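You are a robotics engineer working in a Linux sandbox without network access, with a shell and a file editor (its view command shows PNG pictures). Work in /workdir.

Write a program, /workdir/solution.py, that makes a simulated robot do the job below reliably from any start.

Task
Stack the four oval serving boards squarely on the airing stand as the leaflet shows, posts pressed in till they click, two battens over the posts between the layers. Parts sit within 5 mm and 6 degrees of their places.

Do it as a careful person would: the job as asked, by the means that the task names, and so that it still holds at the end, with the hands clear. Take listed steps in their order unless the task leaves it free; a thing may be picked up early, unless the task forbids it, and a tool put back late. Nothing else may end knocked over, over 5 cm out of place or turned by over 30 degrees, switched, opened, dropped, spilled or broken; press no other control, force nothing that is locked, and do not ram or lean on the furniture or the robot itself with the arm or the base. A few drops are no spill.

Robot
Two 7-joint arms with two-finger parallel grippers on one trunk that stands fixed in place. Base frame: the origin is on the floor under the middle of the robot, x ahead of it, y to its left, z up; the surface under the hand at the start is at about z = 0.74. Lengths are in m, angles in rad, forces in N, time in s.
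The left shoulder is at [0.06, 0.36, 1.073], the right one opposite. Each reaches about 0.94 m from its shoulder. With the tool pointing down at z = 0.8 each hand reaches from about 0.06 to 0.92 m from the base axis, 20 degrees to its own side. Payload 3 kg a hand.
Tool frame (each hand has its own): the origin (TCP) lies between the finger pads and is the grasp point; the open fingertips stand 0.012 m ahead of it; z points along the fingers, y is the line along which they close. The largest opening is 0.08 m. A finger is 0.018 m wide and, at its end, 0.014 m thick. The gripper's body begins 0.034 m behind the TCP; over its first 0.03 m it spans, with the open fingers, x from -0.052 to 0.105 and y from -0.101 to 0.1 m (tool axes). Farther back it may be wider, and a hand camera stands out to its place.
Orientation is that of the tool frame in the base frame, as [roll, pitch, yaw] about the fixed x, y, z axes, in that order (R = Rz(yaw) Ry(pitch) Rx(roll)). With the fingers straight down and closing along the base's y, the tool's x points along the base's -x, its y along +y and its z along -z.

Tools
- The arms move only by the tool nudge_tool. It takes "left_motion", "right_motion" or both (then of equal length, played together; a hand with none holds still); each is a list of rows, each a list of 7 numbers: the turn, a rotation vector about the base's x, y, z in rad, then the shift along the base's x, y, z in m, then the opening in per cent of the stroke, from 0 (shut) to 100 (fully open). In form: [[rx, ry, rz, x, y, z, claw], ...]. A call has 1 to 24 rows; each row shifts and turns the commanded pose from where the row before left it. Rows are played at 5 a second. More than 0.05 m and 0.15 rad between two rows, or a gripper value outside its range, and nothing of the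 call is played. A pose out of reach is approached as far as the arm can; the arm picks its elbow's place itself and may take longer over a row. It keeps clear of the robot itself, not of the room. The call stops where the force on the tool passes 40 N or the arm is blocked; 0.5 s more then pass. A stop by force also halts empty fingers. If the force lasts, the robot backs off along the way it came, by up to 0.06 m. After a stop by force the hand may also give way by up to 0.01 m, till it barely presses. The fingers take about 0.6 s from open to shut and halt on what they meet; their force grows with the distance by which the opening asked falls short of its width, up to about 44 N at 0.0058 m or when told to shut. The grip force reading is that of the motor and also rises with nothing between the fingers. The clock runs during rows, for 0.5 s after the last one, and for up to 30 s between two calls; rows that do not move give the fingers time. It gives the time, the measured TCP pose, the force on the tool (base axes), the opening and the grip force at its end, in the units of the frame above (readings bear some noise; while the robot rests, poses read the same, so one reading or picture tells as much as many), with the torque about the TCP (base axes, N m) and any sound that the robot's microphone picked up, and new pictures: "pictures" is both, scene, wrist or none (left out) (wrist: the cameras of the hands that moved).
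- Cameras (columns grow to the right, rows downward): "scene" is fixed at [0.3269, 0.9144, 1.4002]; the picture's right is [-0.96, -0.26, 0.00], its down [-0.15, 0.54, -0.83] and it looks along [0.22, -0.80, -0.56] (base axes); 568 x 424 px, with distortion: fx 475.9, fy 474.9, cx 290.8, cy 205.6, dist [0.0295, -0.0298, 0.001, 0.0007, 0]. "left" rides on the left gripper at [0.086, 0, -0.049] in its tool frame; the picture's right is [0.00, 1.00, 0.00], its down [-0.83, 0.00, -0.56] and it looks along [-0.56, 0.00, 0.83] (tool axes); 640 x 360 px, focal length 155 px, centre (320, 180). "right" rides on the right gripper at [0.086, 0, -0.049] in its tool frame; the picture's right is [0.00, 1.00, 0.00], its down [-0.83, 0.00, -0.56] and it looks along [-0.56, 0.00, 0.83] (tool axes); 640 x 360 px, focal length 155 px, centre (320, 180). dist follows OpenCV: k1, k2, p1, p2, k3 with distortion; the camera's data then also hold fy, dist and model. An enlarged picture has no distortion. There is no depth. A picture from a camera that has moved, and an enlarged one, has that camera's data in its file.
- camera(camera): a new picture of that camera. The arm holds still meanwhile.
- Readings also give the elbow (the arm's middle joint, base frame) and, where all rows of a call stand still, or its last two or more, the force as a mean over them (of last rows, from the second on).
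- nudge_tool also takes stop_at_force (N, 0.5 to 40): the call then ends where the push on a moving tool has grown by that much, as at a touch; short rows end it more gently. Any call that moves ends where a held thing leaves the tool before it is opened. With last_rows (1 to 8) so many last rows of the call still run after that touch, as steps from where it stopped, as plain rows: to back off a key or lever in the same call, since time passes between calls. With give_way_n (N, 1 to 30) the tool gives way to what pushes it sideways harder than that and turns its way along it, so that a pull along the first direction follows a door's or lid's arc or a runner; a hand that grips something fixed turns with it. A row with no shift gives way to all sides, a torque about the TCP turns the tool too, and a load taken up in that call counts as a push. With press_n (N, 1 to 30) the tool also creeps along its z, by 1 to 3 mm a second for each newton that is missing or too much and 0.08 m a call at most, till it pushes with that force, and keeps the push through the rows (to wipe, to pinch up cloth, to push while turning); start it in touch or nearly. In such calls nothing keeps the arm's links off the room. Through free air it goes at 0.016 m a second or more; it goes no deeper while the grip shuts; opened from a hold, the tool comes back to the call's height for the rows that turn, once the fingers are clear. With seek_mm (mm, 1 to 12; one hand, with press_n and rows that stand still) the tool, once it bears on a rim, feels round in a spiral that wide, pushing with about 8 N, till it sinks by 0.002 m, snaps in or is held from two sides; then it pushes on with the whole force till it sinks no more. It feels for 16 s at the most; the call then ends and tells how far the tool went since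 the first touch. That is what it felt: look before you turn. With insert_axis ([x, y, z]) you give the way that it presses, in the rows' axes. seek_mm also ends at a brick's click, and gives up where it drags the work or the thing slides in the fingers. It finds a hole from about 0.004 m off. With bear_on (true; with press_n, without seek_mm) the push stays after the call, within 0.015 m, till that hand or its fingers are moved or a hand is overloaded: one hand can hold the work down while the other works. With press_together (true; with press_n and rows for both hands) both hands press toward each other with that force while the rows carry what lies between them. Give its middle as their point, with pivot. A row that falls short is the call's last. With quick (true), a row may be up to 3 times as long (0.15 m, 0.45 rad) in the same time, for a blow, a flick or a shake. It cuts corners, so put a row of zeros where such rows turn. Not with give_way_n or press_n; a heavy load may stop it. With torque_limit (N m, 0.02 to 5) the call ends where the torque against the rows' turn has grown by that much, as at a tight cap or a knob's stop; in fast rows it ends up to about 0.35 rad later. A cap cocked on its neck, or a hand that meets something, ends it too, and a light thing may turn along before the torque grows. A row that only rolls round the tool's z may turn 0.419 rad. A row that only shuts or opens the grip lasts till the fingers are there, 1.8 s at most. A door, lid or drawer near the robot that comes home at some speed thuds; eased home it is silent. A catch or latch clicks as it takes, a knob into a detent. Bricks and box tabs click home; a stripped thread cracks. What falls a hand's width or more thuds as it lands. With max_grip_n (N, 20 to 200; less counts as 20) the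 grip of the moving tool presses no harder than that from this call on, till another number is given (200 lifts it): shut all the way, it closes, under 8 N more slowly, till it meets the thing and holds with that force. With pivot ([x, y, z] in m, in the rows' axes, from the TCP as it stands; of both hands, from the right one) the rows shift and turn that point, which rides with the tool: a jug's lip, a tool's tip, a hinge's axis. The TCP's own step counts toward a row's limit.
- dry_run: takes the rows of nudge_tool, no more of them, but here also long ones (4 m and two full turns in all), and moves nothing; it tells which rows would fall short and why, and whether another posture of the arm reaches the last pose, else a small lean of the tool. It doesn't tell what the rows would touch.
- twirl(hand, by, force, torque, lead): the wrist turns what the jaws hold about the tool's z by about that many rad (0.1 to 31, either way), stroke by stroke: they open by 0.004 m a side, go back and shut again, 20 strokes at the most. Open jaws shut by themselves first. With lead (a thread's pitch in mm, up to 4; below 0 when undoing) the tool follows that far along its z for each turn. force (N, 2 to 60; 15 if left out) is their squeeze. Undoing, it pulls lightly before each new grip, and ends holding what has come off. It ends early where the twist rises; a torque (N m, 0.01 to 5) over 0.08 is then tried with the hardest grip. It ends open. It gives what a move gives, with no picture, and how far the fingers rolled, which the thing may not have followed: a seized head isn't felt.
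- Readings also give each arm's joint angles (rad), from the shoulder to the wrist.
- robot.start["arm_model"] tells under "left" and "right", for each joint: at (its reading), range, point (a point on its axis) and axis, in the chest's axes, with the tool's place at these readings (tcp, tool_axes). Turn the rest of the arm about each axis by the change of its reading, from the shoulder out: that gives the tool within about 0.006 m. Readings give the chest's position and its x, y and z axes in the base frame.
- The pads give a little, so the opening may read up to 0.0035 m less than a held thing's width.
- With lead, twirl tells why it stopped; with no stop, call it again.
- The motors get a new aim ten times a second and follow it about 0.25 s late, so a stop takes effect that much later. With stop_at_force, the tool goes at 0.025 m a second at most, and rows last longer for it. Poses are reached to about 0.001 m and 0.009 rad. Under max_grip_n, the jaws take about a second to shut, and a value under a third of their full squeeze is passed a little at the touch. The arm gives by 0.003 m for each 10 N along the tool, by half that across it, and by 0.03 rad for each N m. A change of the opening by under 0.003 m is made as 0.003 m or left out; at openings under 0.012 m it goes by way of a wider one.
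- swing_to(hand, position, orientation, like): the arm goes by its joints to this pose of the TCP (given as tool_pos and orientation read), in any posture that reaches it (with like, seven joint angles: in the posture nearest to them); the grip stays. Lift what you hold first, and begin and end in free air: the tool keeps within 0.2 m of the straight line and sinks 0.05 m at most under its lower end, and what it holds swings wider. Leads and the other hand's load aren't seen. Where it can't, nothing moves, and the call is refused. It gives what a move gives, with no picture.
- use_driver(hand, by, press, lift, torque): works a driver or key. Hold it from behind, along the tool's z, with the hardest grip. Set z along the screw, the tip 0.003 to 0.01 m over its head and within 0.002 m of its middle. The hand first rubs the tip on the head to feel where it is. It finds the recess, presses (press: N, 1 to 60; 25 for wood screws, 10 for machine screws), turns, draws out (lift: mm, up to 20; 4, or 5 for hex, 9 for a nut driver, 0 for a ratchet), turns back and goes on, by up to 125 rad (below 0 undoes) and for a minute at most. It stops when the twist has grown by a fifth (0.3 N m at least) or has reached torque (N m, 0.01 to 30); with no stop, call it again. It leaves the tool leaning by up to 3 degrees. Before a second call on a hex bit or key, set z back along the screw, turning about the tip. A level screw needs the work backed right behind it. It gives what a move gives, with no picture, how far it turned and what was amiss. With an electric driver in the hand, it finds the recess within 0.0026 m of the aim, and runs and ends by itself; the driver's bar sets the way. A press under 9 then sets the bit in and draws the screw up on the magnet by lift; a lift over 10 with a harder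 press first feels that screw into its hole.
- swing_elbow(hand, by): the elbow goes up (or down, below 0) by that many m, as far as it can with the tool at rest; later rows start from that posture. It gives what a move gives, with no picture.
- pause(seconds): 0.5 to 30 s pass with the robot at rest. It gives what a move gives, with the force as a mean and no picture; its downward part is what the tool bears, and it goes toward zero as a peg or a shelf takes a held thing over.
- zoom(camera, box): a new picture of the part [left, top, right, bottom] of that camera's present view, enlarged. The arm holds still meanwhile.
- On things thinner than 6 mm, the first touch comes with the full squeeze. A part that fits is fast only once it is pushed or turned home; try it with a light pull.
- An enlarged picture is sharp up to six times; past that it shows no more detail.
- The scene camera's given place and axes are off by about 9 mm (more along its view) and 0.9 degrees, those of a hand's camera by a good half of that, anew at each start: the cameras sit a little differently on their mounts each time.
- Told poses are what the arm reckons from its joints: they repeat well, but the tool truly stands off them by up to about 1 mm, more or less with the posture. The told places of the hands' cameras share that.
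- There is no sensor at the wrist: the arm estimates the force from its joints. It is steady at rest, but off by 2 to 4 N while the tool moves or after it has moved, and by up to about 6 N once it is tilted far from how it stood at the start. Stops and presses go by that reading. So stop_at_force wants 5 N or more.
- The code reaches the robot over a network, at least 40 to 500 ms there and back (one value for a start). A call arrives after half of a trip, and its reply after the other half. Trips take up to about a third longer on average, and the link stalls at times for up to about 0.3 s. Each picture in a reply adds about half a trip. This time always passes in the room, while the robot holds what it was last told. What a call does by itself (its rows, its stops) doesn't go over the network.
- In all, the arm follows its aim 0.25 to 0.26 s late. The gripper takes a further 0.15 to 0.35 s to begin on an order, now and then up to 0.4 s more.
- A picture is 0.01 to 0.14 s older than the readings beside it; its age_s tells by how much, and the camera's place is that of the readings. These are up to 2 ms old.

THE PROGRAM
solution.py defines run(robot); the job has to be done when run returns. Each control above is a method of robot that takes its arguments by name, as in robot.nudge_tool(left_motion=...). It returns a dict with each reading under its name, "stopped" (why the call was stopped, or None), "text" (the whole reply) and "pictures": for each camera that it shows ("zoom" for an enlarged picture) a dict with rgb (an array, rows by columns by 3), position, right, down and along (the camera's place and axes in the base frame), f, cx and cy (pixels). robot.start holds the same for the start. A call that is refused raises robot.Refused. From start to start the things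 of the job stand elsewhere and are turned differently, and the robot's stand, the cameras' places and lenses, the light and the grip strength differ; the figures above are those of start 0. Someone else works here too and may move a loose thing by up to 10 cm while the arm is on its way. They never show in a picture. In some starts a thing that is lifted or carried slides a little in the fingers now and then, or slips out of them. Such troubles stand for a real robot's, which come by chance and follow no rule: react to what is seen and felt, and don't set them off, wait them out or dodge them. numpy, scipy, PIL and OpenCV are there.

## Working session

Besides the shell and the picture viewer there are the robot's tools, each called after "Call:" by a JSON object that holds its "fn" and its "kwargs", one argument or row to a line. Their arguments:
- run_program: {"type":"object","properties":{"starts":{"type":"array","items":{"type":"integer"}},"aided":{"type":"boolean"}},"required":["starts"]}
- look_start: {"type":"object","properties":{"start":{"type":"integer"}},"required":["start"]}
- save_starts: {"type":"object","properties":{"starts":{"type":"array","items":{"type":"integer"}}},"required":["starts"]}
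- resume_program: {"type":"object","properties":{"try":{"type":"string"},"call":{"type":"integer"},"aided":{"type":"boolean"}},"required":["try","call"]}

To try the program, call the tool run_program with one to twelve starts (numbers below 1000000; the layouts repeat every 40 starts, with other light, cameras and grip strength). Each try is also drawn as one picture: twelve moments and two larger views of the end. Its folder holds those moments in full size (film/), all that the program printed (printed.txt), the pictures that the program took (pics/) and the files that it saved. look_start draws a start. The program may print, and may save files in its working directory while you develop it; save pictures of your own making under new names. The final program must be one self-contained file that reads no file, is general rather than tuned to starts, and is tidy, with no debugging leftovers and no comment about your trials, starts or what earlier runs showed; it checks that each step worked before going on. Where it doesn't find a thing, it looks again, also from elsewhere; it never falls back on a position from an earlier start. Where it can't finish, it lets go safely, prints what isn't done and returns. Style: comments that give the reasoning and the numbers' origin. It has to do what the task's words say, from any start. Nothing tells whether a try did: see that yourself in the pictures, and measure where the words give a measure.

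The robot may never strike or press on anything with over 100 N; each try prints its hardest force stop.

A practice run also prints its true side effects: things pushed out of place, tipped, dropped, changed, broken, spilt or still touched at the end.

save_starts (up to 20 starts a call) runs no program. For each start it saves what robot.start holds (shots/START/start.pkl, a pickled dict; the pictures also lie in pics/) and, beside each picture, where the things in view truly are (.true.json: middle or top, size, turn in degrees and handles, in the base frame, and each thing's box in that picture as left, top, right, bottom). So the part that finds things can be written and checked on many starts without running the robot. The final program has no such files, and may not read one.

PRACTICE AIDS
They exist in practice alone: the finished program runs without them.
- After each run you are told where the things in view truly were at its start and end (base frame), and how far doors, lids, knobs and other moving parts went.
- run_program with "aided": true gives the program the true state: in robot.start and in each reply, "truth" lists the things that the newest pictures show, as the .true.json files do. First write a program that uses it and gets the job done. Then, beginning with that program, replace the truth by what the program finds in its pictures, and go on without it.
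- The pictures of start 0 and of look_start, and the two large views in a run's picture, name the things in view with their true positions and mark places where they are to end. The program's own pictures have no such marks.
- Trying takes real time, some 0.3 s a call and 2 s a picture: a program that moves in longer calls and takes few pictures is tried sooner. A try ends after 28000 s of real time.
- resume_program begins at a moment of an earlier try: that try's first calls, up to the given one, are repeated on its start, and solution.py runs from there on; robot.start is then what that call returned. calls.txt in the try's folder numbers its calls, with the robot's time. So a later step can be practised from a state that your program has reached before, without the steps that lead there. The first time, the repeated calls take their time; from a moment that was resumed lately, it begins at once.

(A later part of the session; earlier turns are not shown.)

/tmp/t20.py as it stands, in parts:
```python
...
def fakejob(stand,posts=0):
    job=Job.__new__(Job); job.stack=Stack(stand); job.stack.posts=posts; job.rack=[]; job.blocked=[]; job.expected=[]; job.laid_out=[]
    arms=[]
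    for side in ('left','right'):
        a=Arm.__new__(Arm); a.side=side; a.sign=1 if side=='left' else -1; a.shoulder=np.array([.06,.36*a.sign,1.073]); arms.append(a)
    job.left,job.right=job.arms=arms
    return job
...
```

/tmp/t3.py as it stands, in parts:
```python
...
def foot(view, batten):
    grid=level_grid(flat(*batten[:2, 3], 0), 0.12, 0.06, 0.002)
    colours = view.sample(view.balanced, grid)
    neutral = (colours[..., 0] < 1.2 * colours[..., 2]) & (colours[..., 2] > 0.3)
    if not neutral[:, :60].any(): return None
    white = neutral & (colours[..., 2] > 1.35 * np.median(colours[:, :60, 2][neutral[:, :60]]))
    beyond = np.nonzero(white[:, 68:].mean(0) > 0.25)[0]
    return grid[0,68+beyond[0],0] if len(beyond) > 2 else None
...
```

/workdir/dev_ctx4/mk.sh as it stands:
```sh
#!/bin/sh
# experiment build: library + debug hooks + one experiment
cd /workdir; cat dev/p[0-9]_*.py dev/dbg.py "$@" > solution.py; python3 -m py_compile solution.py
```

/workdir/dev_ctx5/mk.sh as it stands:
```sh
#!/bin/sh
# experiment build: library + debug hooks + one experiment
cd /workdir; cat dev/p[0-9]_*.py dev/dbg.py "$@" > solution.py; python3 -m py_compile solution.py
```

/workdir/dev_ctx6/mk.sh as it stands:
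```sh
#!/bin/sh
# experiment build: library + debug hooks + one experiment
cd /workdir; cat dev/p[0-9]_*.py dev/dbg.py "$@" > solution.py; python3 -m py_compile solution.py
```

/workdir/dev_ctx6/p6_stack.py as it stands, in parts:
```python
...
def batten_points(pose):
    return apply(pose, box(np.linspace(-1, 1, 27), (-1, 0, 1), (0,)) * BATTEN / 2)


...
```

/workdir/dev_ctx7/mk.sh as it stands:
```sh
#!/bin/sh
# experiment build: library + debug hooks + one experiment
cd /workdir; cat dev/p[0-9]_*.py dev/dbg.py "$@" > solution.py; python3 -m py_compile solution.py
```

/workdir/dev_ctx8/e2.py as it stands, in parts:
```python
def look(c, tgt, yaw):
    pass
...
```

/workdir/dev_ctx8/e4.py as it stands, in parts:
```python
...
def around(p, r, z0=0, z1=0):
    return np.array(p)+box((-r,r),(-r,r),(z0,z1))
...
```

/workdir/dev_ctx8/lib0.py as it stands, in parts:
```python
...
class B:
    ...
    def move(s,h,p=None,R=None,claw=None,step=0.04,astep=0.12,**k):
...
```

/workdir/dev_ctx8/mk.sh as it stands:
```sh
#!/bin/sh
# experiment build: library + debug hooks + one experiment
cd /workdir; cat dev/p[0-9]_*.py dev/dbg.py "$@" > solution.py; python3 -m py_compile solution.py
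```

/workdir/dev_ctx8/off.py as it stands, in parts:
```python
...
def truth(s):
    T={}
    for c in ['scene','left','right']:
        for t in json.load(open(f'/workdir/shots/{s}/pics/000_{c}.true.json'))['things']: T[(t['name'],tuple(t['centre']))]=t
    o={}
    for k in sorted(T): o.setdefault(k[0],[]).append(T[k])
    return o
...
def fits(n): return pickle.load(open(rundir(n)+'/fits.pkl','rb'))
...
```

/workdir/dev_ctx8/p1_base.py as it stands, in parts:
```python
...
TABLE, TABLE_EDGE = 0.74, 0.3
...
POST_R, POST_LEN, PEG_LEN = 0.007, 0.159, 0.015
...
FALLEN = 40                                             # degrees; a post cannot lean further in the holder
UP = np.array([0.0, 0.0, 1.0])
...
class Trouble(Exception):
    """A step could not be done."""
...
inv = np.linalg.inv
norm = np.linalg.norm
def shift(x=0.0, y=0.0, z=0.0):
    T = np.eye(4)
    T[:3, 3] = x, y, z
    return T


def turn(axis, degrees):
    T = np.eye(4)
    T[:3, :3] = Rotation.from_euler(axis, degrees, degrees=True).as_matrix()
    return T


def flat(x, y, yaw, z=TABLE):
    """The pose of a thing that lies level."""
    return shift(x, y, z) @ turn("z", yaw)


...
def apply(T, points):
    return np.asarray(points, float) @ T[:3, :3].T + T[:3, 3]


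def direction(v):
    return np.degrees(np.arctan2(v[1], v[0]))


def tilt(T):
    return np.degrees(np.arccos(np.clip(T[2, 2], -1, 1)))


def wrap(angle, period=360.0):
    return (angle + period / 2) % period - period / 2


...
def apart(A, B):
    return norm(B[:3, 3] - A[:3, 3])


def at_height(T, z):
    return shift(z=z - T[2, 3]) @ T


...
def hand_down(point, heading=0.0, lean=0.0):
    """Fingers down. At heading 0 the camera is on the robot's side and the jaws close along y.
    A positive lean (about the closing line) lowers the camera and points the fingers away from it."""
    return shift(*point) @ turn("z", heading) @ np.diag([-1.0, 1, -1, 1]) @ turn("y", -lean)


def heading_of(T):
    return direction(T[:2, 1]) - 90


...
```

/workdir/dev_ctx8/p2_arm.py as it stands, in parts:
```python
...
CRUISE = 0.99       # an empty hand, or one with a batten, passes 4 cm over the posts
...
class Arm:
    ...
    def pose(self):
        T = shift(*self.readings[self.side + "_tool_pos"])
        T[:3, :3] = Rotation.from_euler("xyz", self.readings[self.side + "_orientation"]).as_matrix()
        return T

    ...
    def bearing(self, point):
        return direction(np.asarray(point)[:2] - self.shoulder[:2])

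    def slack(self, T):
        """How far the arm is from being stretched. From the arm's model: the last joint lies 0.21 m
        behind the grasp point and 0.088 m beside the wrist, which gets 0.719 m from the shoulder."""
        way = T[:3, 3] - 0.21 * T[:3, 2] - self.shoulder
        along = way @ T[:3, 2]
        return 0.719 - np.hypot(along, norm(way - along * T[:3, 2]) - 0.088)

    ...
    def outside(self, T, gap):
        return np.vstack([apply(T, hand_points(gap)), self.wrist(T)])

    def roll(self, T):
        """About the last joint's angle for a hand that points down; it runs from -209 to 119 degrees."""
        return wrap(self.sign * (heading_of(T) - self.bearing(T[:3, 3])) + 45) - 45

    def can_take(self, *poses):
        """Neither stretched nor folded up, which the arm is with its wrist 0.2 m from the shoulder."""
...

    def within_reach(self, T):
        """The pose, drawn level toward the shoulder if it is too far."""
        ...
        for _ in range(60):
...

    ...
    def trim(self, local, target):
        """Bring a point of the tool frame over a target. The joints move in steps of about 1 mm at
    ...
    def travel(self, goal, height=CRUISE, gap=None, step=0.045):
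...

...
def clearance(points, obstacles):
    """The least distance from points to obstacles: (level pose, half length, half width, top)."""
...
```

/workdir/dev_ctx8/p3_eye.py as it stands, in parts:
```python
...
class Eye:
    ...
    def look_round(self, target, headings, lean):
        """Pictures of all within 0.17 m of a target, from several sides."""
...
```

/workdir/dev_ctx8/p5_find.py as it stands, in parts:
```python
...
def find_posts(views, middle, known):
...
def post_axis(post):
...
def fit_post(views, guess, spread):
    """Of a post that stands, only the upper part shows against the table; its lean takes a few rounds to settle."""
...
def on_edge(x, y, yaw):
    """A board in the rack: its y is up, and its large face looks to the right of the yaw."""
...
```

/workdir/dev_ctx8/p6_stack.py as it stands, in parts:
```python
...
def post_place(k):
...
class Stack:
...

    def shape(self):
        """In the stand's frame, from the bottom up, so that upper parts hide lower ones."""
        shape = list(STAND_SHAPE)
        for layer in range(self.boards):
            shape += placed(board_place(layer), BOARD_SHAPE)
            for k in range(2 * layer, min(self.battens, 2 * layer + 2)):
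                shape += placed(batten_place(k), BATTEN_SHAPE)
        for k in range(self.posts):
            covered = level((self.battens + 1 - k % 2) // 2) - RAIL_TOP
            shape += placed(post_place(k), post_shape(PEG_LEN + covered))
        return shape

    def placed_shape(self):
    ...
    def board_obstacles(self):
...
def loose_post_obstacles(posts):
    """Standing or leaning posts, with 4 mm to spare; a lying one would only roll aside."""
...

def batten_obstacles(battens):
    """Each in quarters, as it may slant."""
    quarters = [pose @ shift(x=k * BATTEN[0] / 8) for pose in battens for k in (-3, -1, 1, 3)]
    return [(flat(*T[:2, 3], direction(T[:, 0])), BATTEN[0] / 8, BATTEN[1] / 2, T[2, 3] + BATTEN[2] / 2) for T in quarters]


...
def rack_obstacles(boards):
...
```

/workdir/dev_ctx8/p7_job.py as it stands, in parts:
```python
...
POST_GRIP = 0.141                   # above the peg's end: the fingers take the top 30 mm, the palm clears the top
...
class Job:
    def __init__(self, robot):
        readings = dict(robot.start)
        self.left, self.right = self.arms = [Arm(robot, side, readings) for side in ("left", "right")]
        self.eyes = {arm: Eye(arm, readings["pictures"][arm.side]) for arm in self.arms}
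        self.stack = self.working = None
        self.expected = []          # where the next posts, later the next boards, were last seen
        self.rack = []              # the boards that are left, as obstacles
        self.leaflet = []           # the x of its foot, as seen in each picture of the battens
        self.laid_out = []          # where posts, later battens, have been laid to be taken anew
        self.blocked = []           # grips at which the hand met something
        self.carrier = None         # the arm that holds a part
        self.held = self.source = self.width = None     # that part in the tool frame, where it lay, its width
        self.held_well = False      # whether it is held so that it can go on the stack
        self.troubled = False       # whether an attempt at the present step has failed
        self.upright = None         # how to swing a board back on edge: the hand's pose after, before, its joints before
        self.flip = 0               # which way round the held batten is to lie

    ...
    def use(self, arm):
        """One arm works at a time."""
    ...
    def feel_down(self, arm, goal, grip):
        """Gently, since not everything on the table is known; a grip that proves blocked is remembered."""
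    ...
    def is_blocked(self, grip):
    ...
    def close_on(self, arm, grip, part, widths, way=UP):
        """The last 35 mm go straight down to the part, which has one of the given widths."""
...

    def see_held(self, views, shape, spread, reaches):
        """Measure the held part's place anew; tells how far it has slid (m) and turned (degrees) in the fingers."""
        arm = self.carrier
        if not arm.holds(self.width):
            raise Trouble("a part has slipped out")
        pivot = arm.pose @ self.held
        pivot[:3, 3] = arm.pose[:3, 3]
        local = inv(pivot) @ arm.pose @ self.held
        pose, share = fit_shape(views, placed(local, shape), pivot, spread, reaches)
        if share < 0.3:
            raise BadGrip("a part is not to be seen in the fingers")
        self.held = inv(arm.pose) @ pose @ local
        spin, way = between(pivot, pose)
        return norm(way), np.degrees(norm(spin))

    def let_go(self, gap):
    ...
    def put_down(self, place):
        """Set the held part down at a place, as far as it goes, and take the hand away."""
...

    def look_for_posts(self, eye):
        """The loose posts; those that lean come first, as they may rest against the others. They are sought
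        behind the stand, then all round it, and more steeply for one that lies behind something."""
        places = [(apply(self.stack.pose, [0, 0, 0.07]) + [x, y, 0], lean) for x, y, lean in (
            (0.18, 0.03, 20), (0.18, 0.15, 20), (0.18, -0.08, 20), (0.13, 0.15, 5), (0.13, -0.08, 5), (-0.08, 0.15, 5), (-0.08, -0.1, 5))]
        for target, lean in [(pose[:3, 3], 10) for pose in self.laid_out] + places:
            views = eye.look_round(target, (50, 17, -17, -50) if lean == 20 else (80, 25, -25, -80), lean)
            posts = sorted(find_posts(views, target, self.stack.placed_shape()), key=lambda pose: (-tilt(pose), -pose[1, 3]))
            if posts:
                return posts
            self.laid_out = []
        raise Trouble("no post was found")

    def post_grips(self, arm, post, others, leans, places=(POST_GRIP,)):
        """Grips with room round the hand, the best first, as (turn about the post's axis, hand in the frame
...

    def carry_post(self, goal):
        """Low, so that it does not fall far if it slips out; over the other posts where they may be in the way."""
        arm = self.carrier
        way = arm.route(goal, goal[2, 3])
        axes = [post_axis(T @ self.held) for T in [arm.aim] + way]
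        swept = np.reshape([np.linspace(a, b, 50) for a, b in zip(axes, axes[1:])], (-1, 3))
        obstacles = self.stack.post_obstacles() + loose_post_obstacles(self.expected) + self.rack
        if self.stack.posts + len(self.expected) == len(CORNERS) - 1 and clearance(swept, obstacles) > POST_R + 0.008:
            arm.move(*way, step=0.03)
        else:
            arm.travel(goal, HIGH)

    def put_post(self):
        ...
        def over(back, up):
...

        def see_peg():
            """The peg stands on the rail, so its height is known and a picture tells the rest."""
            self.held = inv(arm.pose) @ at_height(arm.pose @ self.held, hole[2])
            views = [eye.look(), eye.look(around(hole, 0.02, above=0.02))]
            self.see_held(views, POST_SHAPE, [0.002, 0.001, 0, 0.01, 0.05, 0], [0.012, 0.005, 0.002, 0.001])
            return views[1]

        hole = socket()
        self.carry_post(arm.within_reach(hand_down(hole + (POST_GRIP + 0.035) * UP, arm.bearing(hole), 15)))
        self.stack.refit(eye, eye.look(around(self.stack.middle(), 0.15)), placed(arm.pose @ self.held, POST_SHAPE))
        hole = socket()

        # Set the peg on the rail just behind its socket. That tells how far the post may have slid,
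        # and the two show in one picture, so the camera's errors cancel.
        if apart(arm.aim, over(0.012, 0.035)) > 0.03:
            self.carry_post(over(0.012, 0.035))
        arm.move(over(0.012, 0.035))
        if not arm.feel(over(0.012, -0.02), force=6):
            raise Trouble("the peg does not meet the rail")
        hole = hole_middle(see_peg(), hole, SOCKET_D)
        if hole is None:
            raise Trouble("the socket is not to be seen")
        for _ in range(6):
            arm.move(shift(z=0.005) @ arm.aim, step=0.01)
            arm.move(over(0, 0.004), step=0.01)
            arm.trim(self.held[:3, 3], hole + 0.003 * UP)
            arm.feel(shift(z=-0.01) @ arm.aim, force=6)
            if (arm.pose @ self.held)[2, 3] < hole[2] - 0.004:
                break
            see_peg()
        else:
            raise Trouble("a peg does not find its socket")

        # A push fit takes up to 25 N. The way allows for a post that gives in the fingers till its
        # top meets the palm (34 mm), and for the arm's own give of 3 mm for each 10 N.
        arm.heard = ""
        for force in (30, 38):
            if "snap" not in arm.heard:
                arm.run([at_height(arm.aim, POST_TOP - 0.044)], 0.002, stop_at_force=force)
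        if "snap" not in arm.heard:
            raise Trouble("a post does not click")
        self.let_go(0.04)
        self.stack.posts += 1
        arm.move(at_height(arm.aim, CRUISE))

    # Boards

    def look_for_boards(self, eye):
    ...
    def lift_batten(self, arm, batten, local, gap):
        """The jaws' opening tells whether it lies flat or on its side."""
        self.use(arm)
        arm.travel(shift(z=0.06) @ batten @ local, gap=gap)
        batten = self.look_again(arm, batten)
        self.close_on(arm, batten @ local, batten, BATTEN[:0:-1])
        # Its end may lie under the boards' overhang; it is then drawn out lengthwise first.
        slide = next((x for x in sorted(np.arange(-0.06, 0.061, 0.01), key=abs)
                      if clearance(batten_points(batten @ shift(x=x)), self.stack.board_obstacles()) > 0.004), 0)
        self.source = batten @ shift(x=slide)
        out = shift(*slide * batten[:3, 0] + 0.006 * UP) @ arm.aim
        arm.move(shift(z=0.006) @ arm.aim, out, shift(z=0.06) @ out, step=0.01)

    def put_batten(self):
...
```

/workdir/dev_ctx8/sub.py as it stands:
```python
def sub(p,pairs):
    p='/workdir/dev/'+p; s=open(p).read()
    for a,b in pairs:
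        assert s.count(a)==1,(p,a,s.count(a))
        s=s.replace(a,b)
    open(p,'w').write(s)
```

View /tmp/a.png

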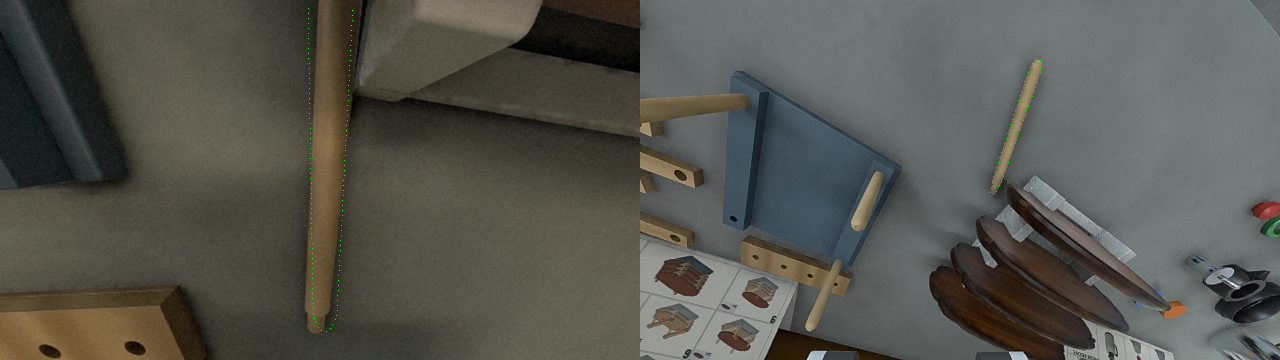

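```bash
cd /workdir; cat > /tmp/t22.py <<'E'
__name__='x'
exec(open('/tmp/t20.py').read())
import re
F=fits('34.7'); post=F[105]['pose']@shift(z=-.1)
T=truth(7); s=T['airing stand'][0]; stand=flat(*s['centre'][:2],s['yaw'])
stand=stand @ turn("z", 180 * (abs(wrap(direction(stand[:, 1]) - 40)) > 90))
job=fakejob(stand,3); arm=job.left
job.rack=rack_obstacles([on_edge(*b['centre'][:2],b['yaw']) for b in T['oval serving board']])
middle = flat(TABLE_EDGE + 0.05, stand[1, 3], 0, TABLE + POST_R)
n=0
for by,local in job.post_grips(arm,post,[],(90,75,105,60,120),(0.08, 0.11, 0.05, 0.14, 0.025)):
    n+=1
    if n<6:
      for way in (90,-90):
        spot = middle @ turn("z", way) @ turn("y", 90) @ shift(z=-POST_LEN / 2) @ turn("z", by)
        print(by,local[:3,3],round(tilt(local)),way,round(arm.slack(spot@local),3),round(arm.roll(spot@local)))
print(n)
print(sorted({(k,len(v)) for k,v in T.items()}))
for s in range(40):
    T=truth(s)
    if 'board holder' in T: print({a:b for a,b in T['board holder'][0].items() if a!='box'},[ (t['centre'],t['yaw']) for t in T['oval serving board']]); break
E
python3 /tmp/t22.py; grep -A3 "LOOK.*look_for_boards" runs/034_start7/log.txt | head -8 | cut -c1-150
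```

```text
0
[('airing stand', 1), ('corner post', 4), ('glass tube', 1), ('oval serving board', 4), ('spacer batten', 6)]
{'name': 'board holder', 'centre': [0.583, 0.487, 0.777], 'size': [0.188, 0.236, 0.075], 'yaw': -103.0, 'tilt': 0, 'foot_top_z': [0.74, 0.815]} [([0.499, 0.507, 0.832], -103.0), ([0.556, 0.493, 0.832], -103.0), ([0.612, 0.48, 0.832], -103.0), ([0.669, 0.466, 0.832], -103.0)]
   LOOK 54 left look_for_boards<lay_out_post<take_post zoom 1.0
338.0 l 6 move<travel<go_over p [0.7359, 0.4765, 1.117] F [-1.4, -1.4, 1.0] op 0.04 q [-0.1, 0.6, -0.2, 1.1, 0.4, 1.6, 1.0] 
   LOOK 55 left look_for_boards<lay_out_post<take_post zoom 1.0
TROUBLE no post can be taken take_post<add
343.3 l 1 park<recover p [0.7358, 0.4765, 1.117] F [-1.3, -1.4, 0.7] op 0.04 q [-0.1, 0.6, -0.2, 1.1, 0.4, 1.6, 1.0] 
346.6 l SWING park<recover p [0.3795, 0.5401, 1.1206] miss 0.8 op 0.04 q [-0.4, -0.6, -0.1, 2.5, -0.1, 1.2, -0.4] 
```

```bash
cd /workdir; python3 - <<'E'
s=open('dev/p7_job.py').read()
a=s.index('    def look_for_posts(self, eye):'); b=s.index('    def carry_post(self, goal):')
new='''    def look_for_posts(self):
        """The loose posts. One in the next socket comes first, then those that lean, as they may rest against the others.
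        They are sought behind the stand, then all round it, and more steeply for one that lies behind something."""
        places = [(apply(self.stack.pose, [0, 0, 0.07]) + [x, y, 0], lean) for x, y, lean in (
            (0.18, 0.03, 20), (0.18, 0.15, 20), (0.18, -0.08, 20), (0.13, 0.15, 5), (0.13, -0.08, 5), (-0.08, 0.15, 5), (-0.08, -0.1, 5))]
        for target, lean in [(pose[:3, 3], 10) for pose in self.laid_out] + places:
            views = self.eyes[self.left].look_round(target, (50, 17, -17, -50) if lean == 20 else (80, 25, -25, -80), lean)
            posts = find_posts(views, target, self.stack.placed_shape())
            if posts:
                self.holder = holder_obstacles(posts) or self.holder
                return sorted(posts, key=lambda pose: (apart(pose, self.stack.next_post()) > 0.02, -tilt(pose), -pose[1, 3]))
            self.laid_out = []
        raise Trouble("no post was found")

    def round_post(self, others):
        """What is in the way of a hand that takes a post."""
        return self.stack.obstacles() + self.rack + self.holder + loose_post_obstacles(others) + [(np.eye(4), 2, 2, TABLE)]

    def fits_in(self, grip, obstacles):
        arm = self.left
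        return (tilt(grip) > 125 and not self.is_blocked(grip) and arm.can_take(grip, shift(z=0.06) @ grip)
                and min(clearance(arm.outside(shift(z=z) @ grip, 0.024), obstacles) for z in (0, 0.03)) > 0.001)

    def post_grips(self, post, obstacles, turns, leans, places):
        """Grips with room round the hand, as (turn about the post's axis, hand in the frame so turned).
        The fingertips can take a lying post up to 11 mm above its axis."""
        out = shift(*way_out(post_axis(post), post[:3, 2], self.rack, POST_R))
        for raised, lean, along, by in product((0, 0.004, 0.008, 0.011), leans, places, turns):
            frame = post @ turn("z", by)
            grip = shift(z=raised) @ frame @ hand_down([0, 0, along], 0, lean)
            if self.fits_in(grip, obstacles) and self.fits_in(out @ grip, obstacles):
                yield by, inv(frame) @ grip

    def standing_grip(self, post, obstacles):
        """The most upright grip that also reaches the socket, or None; beyond 50 degrees the camera loses sight of the peg."""
        arm, socket = self.left, self.stack.next_post()[:3, 3]
        socket = flat(*socket[:2], arm.bearing(socket), socket[2] + 0.05)
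        turns = sorted(range(0, 360, 15), key=lambda by: abs(wrap(heading_of(post @ turn("z", by)) - arm.bearing(post[:3, 3]))))
        grips = self.post_grips(post, obstacles, turns, (15, 25, 35, 50), (POST_GRIP,))
        return next(((post @ turn("z", by), local) for by, local in grips if arm.can_take(socket @ local)), None)

    def laying_grip(self, post, obstacles):
        """Any grip on a fallen post that can lay it between the stand and the table's edge, where there is
        room to see which end is its peg and for a standing grip; as (post, hand in its frame, spot), or None."""
        spots = [flat(TABLE_EDGE + x, self.stack.pose[1, 3], way, TABLE + POST_R) @ turn("y", 90) @ shift(z=-POST_LEN / 2)
                 for x, way in ((0.05, -90), (0.075, -60), (0.075, -120), (0.075, 60), (0.075, 120), (0.05, 90))]
        spots = [spot for spot in spots if self.standing_grip(spot, obstacles)]
        for by, local in self.post_grips(post, obstacles, (0, 180), (90, -90, 75, -75, 105, -105, 60, -60, 120, -120),
                                         (0.08, 0.11, 0.05, 0.14, 0.025)):
            for spot in spots:
                if self.fits_in(shift(z=0.004) @ spot @ turn("z", by) @ local, obstacles):
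                    return post @ turn("z", by), local, spot @ turn("z", by)
        return None

    def take_post(self):
        """A fallen post that there is no room at is left till the others are out of its way."""
        eye = self.use(self.left)[1]
        for _ in range(4):
            posts = self.expected or self.look_for_posts()
            if max(map(tilt, posts)) > FALLEN and not self.rack:
                self.rack = rack_obstacles(self.look_for_boards(eye))
            for k, post in enumerate(posts):
                self.expected = posts[:k] + posts[k + 1:]
                obstacles = self.round_post(self.expected)
                ready = tilt(post) < FALLEN or any(apart(post, spot) < 0.15 for spot in self.laid_out)
                grip = ready and self.standing_grip(post, obstacles)
                if grip:
                    return self.lift_post(*grip)
                grip = self.laying_grip(post, obstacles)
                if grip:
                    self.lift_post(*grip[:2])
                    self.put_down(grip[2])
                    self.laid_out, self.expected = [grip[2] @ shift(z=POST_LEN / 2)], []
                    break
            else:
                break
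        raise Trouble("no post can be taken")

    def lift_post(self, post, local):
        arm, closing = self.left, (post @ local)[:3, 1]
        way = UP - closing * closing[2]         # down between the open fingers, however the post leans
        above = shift(*0.06 * way) @ post @ local
        stands, slants = tilt(post) < FALLEN, tilt(post) > 1
        arm.travel(at_height(above, max(above[2, 3], CRUISE - 0.05)), gap=0.03 if stands else 0.024)
        self.feel_down(arm, above, post @ local)
        view = self.eyes[arm].look(post_axis(post)[:, None] + around([0, 0, 0], 0.025))
        seen, share = fit_post([view], post, [0.005 * stands, 0.005, 0, 0.05 * slants, 0.05 * slants * stands, 0])
        if share < (0.4 if stands else 0.33):   # a fallen one may lie along something of its own colour
            self.blocked.append(post @ local)
            raise Trouble("a post is no longer where it was")
        self.close_on(arm, seen @ local, seen, [2 * POST_R], way)
        self.draw_out(way_out(post_axis(seen), seen[:3, 2], self.rack, POST_R))
        # The jaws close further once a post has slid 21 mm, to its tapered top; its peg is then still in the holder.
        full = arm.opening
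        arm.move(shift(*0.026 * way) @ arm.aim, step=0.01)
        if arm.opening < full - 0.0007:
            self.let_go(0.03)
            raise Trouble("a post has slid in the fingers")

'''
s=s[:a]+new+s[b:]
open('dev/p7_job.py','w').write(s)
exec(open('/workdir/dev/sub.py').read())
sub('p7_job.py',[
("""        self.rack = []              # the boards that are left, as obstacles
""","""        self.rack = []              # the boards that are left, as obstacles
        self.holder = []            # the posts' holder, as an obstacle
"""),
("""    def see_held(self, views""",'''    def draw_out(self, way):
        """Draw the part just gripped out from under boards, a little off the table."""
        if norm(way):
            self.source = shift(*way) @ self.source
            up = shift(z=0.004) @ self.carrier.aim
            self.carrier.move(up, shift(*way) @ up, step=0.01)

    def see_held(self, views'''),
("""        # Its end may lie under the boards' overhang; it is then drawn out lengthwise first.
        slide = next((x for x in sorted(np.arange(-0.06, 0.061, 0.01), key=abs)
                      if clearance(batten_points(batten @ shift(x=x)), self.stack.board_obstacles()) > 0.004), 0)
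        self.source = batten @ shift(x=slide)
        out = shift(*slide * batten[:3, 0] + 0.006 * UP) @ arm.aim
        arm.move(shift(z=0.006) @ arm.aim, out, shift(z=0.06) @ out, step=0.01)
""","""        self.draw_out(way_out(batten_points(batten), batten[:3, 0], self.stack.board_obstacles()))
        arm.move(shift(z=0.066) @ arm.aim, step=0.01)
"""),
("""            self.held = inv(arm.pose) @ at_height(arm.pose @ self.held, hole[2])
""","""            self.held = inv(arm.pose) @ at_height(arm.pose @ taken, hole[2])
"""),
("""        hole = socket()
        self.carry_post(arm.within_reach(""","""        hole, taken = socket(), self.held
        self.carry_post(arm.within_reach("""),
("""        for _ in range(6):
            arm.move(shift(z=0.005) @ arm.aim, step=0.01)
            arm.move(over(0, 0.004), step=0.01)
            arm.trim(self.held[:3, 3], hole + 0.003 * UP)
""","""        for back in (0, 0, 0.001, -0.001, 0.002, -0.002):       # a picture tells least along its line of sight
            arm.move(shift(z=0.005) @ arm.aim, step=0.01)
            arm.move(over(back, 0.004), step=0.01)
            arm.trim(self.held[:3, 3], (over(back, 0.003) @ self.held)[:3, 3])
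"""),
("""        if "snap" not in arm.heard:
            raise Trouble("a post does not click")
        self.let_go(0.04)
""","""        self.let_go(0.04)
        if "snap" not in arm.heard:             # it stands in the socket and is taken anew from there
            self.laid_out = [self.stack.next_post() @ shift(z=POST_LEN / 2)]
            raise Trouble("a post does not click")
"""),
])
sub('p6_stack.py',[
("""    def shape(self):
""","""    def next_post(self):
        return self.pose @ post_place(self.posts)

    def shape(self):
"""),
("""def batten_obstacles(battens):""",'''def holder_obstacles(posts):
    """From two or more that stand in it. They are taken from the left, and the last stands 25 mm from its end."""
    row = sorted((pose[:3, 3] for pose in posts if tilt(pose) < 5 and pose[2, 3] < TABLE + 0.015), key=lambda foot: foot[1])
    return [(flat(*row[0][:2], direction(row[-1] - row[0])) @ shift(x=0.075), 0.1, 0.028, TABLE + 0.022)] if row[1:] else []


def way_out(points, axis, boards, radius=0.0):
    """The least shift along its axis that gets a part out from under boards."""
    return axis * next((x for x in sorted(np.arange(-12, 13) / 100, key=abs)
                        if clearance(points + x * axis, boards) > radius + 0.004), 0)


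def batten_obstacles(battens):'''),
])
E
cat > /tmp/t23.py <<'E'
__name__='x'
exec(open('/tmp/t20.py').read())
rng=np.random.default_rng(0); res=[]
for lay in range(0,40,2):
    T=truth(lay); s=T['airing stand'][0]; stand=flat(*s['centre'][:2],s['yaw'])
    stand=stand @ turn("z", 180 * (abs(wrap(direction(stand[:, 1]) - 40)) > 90))
    P=sorted([flat(*p['centre'][:2],0,.747) for p in T['corner post']],key=lambda p:-p[1,3])
    n=0
    while n<6:
        k=rng.integers(4); job=fakejob(stand,k); job.holder=holder_obstacles(P)
        boards=[on_edge(*b['centre'][:2],b['yaw']) for b in T['oval serving board']]
        job.rack=rack_obstacles(boards)
        a=P[k][:2,3]; b=job.stack.next_post()[:2,3]; c=a+(b-a)*rng.random()+rng.normal(0,.11,2)
        post=flat(*c,rng.uniform(-180,180),.747)@turn('y',90)@shift(z=-POST_LEN/2)
        frame=[(p@turn('x',-90),.094,.031,.8) for p in boards]
        bat=batten_obstacles([flat(*t['centre'][:2],t['yaw']+90,.75) for t in T['spacer batten']])
        if clearance(post_axis(post),job.stack.obstacles()+job.holder+frame+bat)<POST_R or post_axis(post)[:,0].min()<.3: continue
        n+=1; t0=time.time()
        g=job.laying_grip(post,job.round_post(P[k+1:])); t0=time.time()-t0
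        job.stack.posts=3
        g2=g or job.laying_grip(post,job.round_post([]))
        res.append((bool(g),bool(g2),t0))
        if not g2: print(lay,k,np.round(post_axis(post)[[0,-1],:2],2).tolist(),'stand %.3f holder %.3f rack %.3f'%tuple(clearance(post_axis(post),o) for o in (job.stack.obstacles(),job.holder,job.rack)),'reach %.2f'%norm(c-[.06,.36]))
print(np.mean(res,0),np.max(res,0))
E
python3 /tmp/t23.py
```

```text
0 1 [[0.97, 0.19], [0.89, 0.33]] stand 0.238 holder 0.164 rack 0.226 reach 0.88
0 1 [[0.59, 0.24], [0.75, 0.26]] stand 0.083 holder 0.097 rack -0.006 reach 0.62
0 3 [[0.99, -0.11], [0.83, -0.08]] stand 0.111 holder 0.054 rack 0.361 reach 0.97
2 2 [[0.68, 0.27], [0.82, 0.35]] stand 0.016 holder 0.049 rack 0.001 reach 0.69
2 3 [[1.03, 0.07], [1.19, 0.07]] stand 0.344 holder 0.220 rack 0.340 reach 1.09
2 0 [[0.72, 0.27], [0.63, 0.39]] stand 0.026 holder 0.029 rack 0.014 reach 0.62
4 2 [[0.87, 0.24], [0.74, 0.34]] stand 0.157 holder 0.055 rack -0.003 reach 0.75
4 2 [[0.89, 0.04], [1.03, 0.12]] stand 0.251 holder 0.084 rack 0.309 reach 0.95
4 0 [[0.61, 0.28], [0.54, 0.42]] stand 0.062 holder 0.162 rack 0.073 reach 0.51
6 1 [[0.95, 0.15], [0.97, -0.01]] stand 0.234 holder 0.139 rack 0.347 reach 0.94
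8 2 [[0.88, 0.06], [0.92, 0.21]] stand 0.105 holder 0.033 rack 0.130 reach 0.87
8 2 [[0.78, 0.21], [0.75, 0.36]] stand 0.012 holder 0.024 rack 0.008 reach 0.71
8 2 [[0.91, 0.21], [0.92, 0.37]] stand 0.148 holder 0.054 rack 0.075 reach 0.86
8 3 [[1.08, 0.16], [0.94, 0.09]] stand 0.157 holder 0.080 rack 0.247 reach 0.98
10 3 [[0.93, -0.17], [0.83, -0.05]] stand 0.168 holder 0.043 rack 0.265 reach 0.94
12 2 [[0.9, -0.17], [0.91, -0.01]] stand 0.235 holder 0.113 rack 0.357 reach 0.96
14 0 [[0.46, 0.37], [0.61, 0.42]] stand 0.075 holder 0.220 rack -0.005 reach 0.47
14 2 [[1.03, 0.05], [0.89, 0.11]] stand 0.175 holder 0.075 rack 0.420 reach 0.94
14 3 [[1.03, 0.19], [0.93, 0.07]] stand 0.218 holder 0.119 rack 0.481 reach 0.95
16 3 [[0.95, 0.04], [0.88, 0.18]] stand 0.179 holder 0.074 rack 0.107 reach 0.89
16 1 [[0.83, 0.25], [0.85, 0.09]] stand 0.132 holder 0.025 rack 0.034 reach 0.80
16 2 [[0.72, 0.31], [0.56, 0.3]] stand 0.081 holder 0.090 rack -0.004 reach 0.58
18 3 [[0.96, 0.06], [1.01, 0.21]] stand 0.183 holder 0.094 rack 0.274 reach 0.95
18 3 [[0.94, -0.17], [0.93, -0.01]] stand 0.161 holder 0.077 rack 0.351 reach 0.99
18 2 [[0.88, 0.46], [0.87, 0.3]] stand 0.184 holder 0.075 rack 0.115 reach 0.81
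18 3 [[1.1, 0.24], [0.94, 0.24]] stand 0.228 holder 0.077 rack 0.199 reach 0.97
18 0 [[0.79, -0.03], [0.95, -0.0]] stand 0.059 holder 0.040 rack 0.313 reach 0.89
20 2 [[0.87, 0.39], [0.72, 0.36]] stand 0.075 holder 0.097 rack -0.008 reach 0.74
20 3 [[1.05, 0.11], [0.93, 0.21]] stand 0.225 holder 0.128 rack 0.156 reach 0.95
20 3 [[0.95, 0.3], [0.87, 0.17]] stand 0.172 holder 0.071 rack 0.099 reach 0.86
20 3 [[0.83, -0.11], [0.87, 0.05]] stand 0.191 holder 0.082 rack 0.309 reach 0.88
22 2 [[0.58, 0.4], [0.63, 0.25]] stand 0.010 holder 0.122 rack -0.009 reach 0.55
22 0 [[0.67, 0.32], [0.75, 0.45]] stand 0.080 holder 0.087 rack 0.024 reach 0.65
24 1 [[0.58, 0.4], [0.48, 0.27]] stand 0.029 holder 0.243 rack -0.006 reach 0.47
24 2 [[0.92, -0.12], [0.96, 0.04]] stand 0.280 holder 0.155 rack 0.454 reach 0.97
24 2 [[0.83, 0.24], [0.82, 0.08]] stand 0.099 holder 0.015 rack 0.215 reach 0.79
26 0 [[0.97, 0.22], [1.03, 0.07]] stand 0.274 holder 0.193 rack 0.273 reach 0.96
26 3 [[0.82, -0.06], [0.91, -0.19]] stand 0.157 holder 0.032 rack 0.414 reach 0.94
28 1 [[0.89, 0.02], [0.9, -0.13]] stand 0.133 holder 0.163 rack 0.404 reach 0.93
28 2 [[0.94, 0.27], [0.94, 0.43]] stand 0.219 holder 0.049 rack 0.219 reach 0.88
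28 0 [[0.81, 0.49], [0.74, 0.34]] stand 0.071 holder 0.062 rack 0.059 reach 0.72
28 3 [[0.81, 0.05], [0.95, 0.13]] stand 0.056 holder 0.091 rack 0.344 reach 0.86
30 3 [[0.81, -0.03], [0.96, 0.04]] stand 0.126 holder 0.053 rack 0.352 reach 0.90
30 1 [[0.61, 0.33], [0.72, 0.21]] stand 0.059 holder 0.017 rack -0.006 reach 0.61
32 2 [[0.74, 0.42], [0.9, 0.42]] stand 0.079 holder 0.114 rack -0.005 reach 0.77
32 3 [[0.8, 0.33], [0.94, 0.39]] stand 0.070 holder 0.025 rack 0.023 reach 0.81
34 2 [[0.81, 0.02], [0.91, 0.15]] stand 0.142 holder 0.057 rack 0.283 reach 0.85
34 2 [[0.92, 0.02], [0.96, 0.18]] stand 0.245 holder 0.138 rack 0.312 reach 0.92
34 1 [[0.71, 0.26], [0.55, 0.27]] stand 0.019 holder 0.023 rack 0.032 reach 0.58
34 2 [[0.88, 0.03], [1.0, 0.14]] stand 0.202 holder 0.100 rack 0.338 reach 0.92
36 1 [[0.89, -0.12], [0.83, 0.03]] stand 0.152 holder 0.021 rack 0.307 reach 0.90
36 0 [[0.87, 0.1], [0.91, 0.25]] stand 0.175 holder 0.062 rack 0.189 reach 0.85
36 3 [[0.98, -0.14], [0.94, -0.29]] stand 0.331 holder 0.192 rack 0.520 reach 1.07
38 0 [[0.6, 0.29], [0.68, 0.15]] stand 0.013 holder 0.058 rack -0.008 reach 0.60
38 3 [[0.94, -0.1], [0.82, -0.0]] stand 0.153 holder 0.036 rack 0.192 reach 0.92
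38 2 [[0.86, 0.2], [0.71, 0.14]] stand 0.037 holder 0.014 rack 0.014 reach 0.75
38 2 [[0.9, -0.03], [0.76, -0.11]] stand 0.104 holder 0.026 rack 0.242 reach 0.88
38 2 [[0.8, 0.02], [0.87, -0.12]] stand 0.129 holder 0.011 rack 0.166 reach 0.87
[0.475  0.5167 1.0462] [1.     1.     2.6847]
```

```bash
cd /workdir; sh dev/mk.sh dev/e26.py; python3 -m pyflakes solution.py 2>&1 | head
```

```text
python3.13: No module named pyflakes
```

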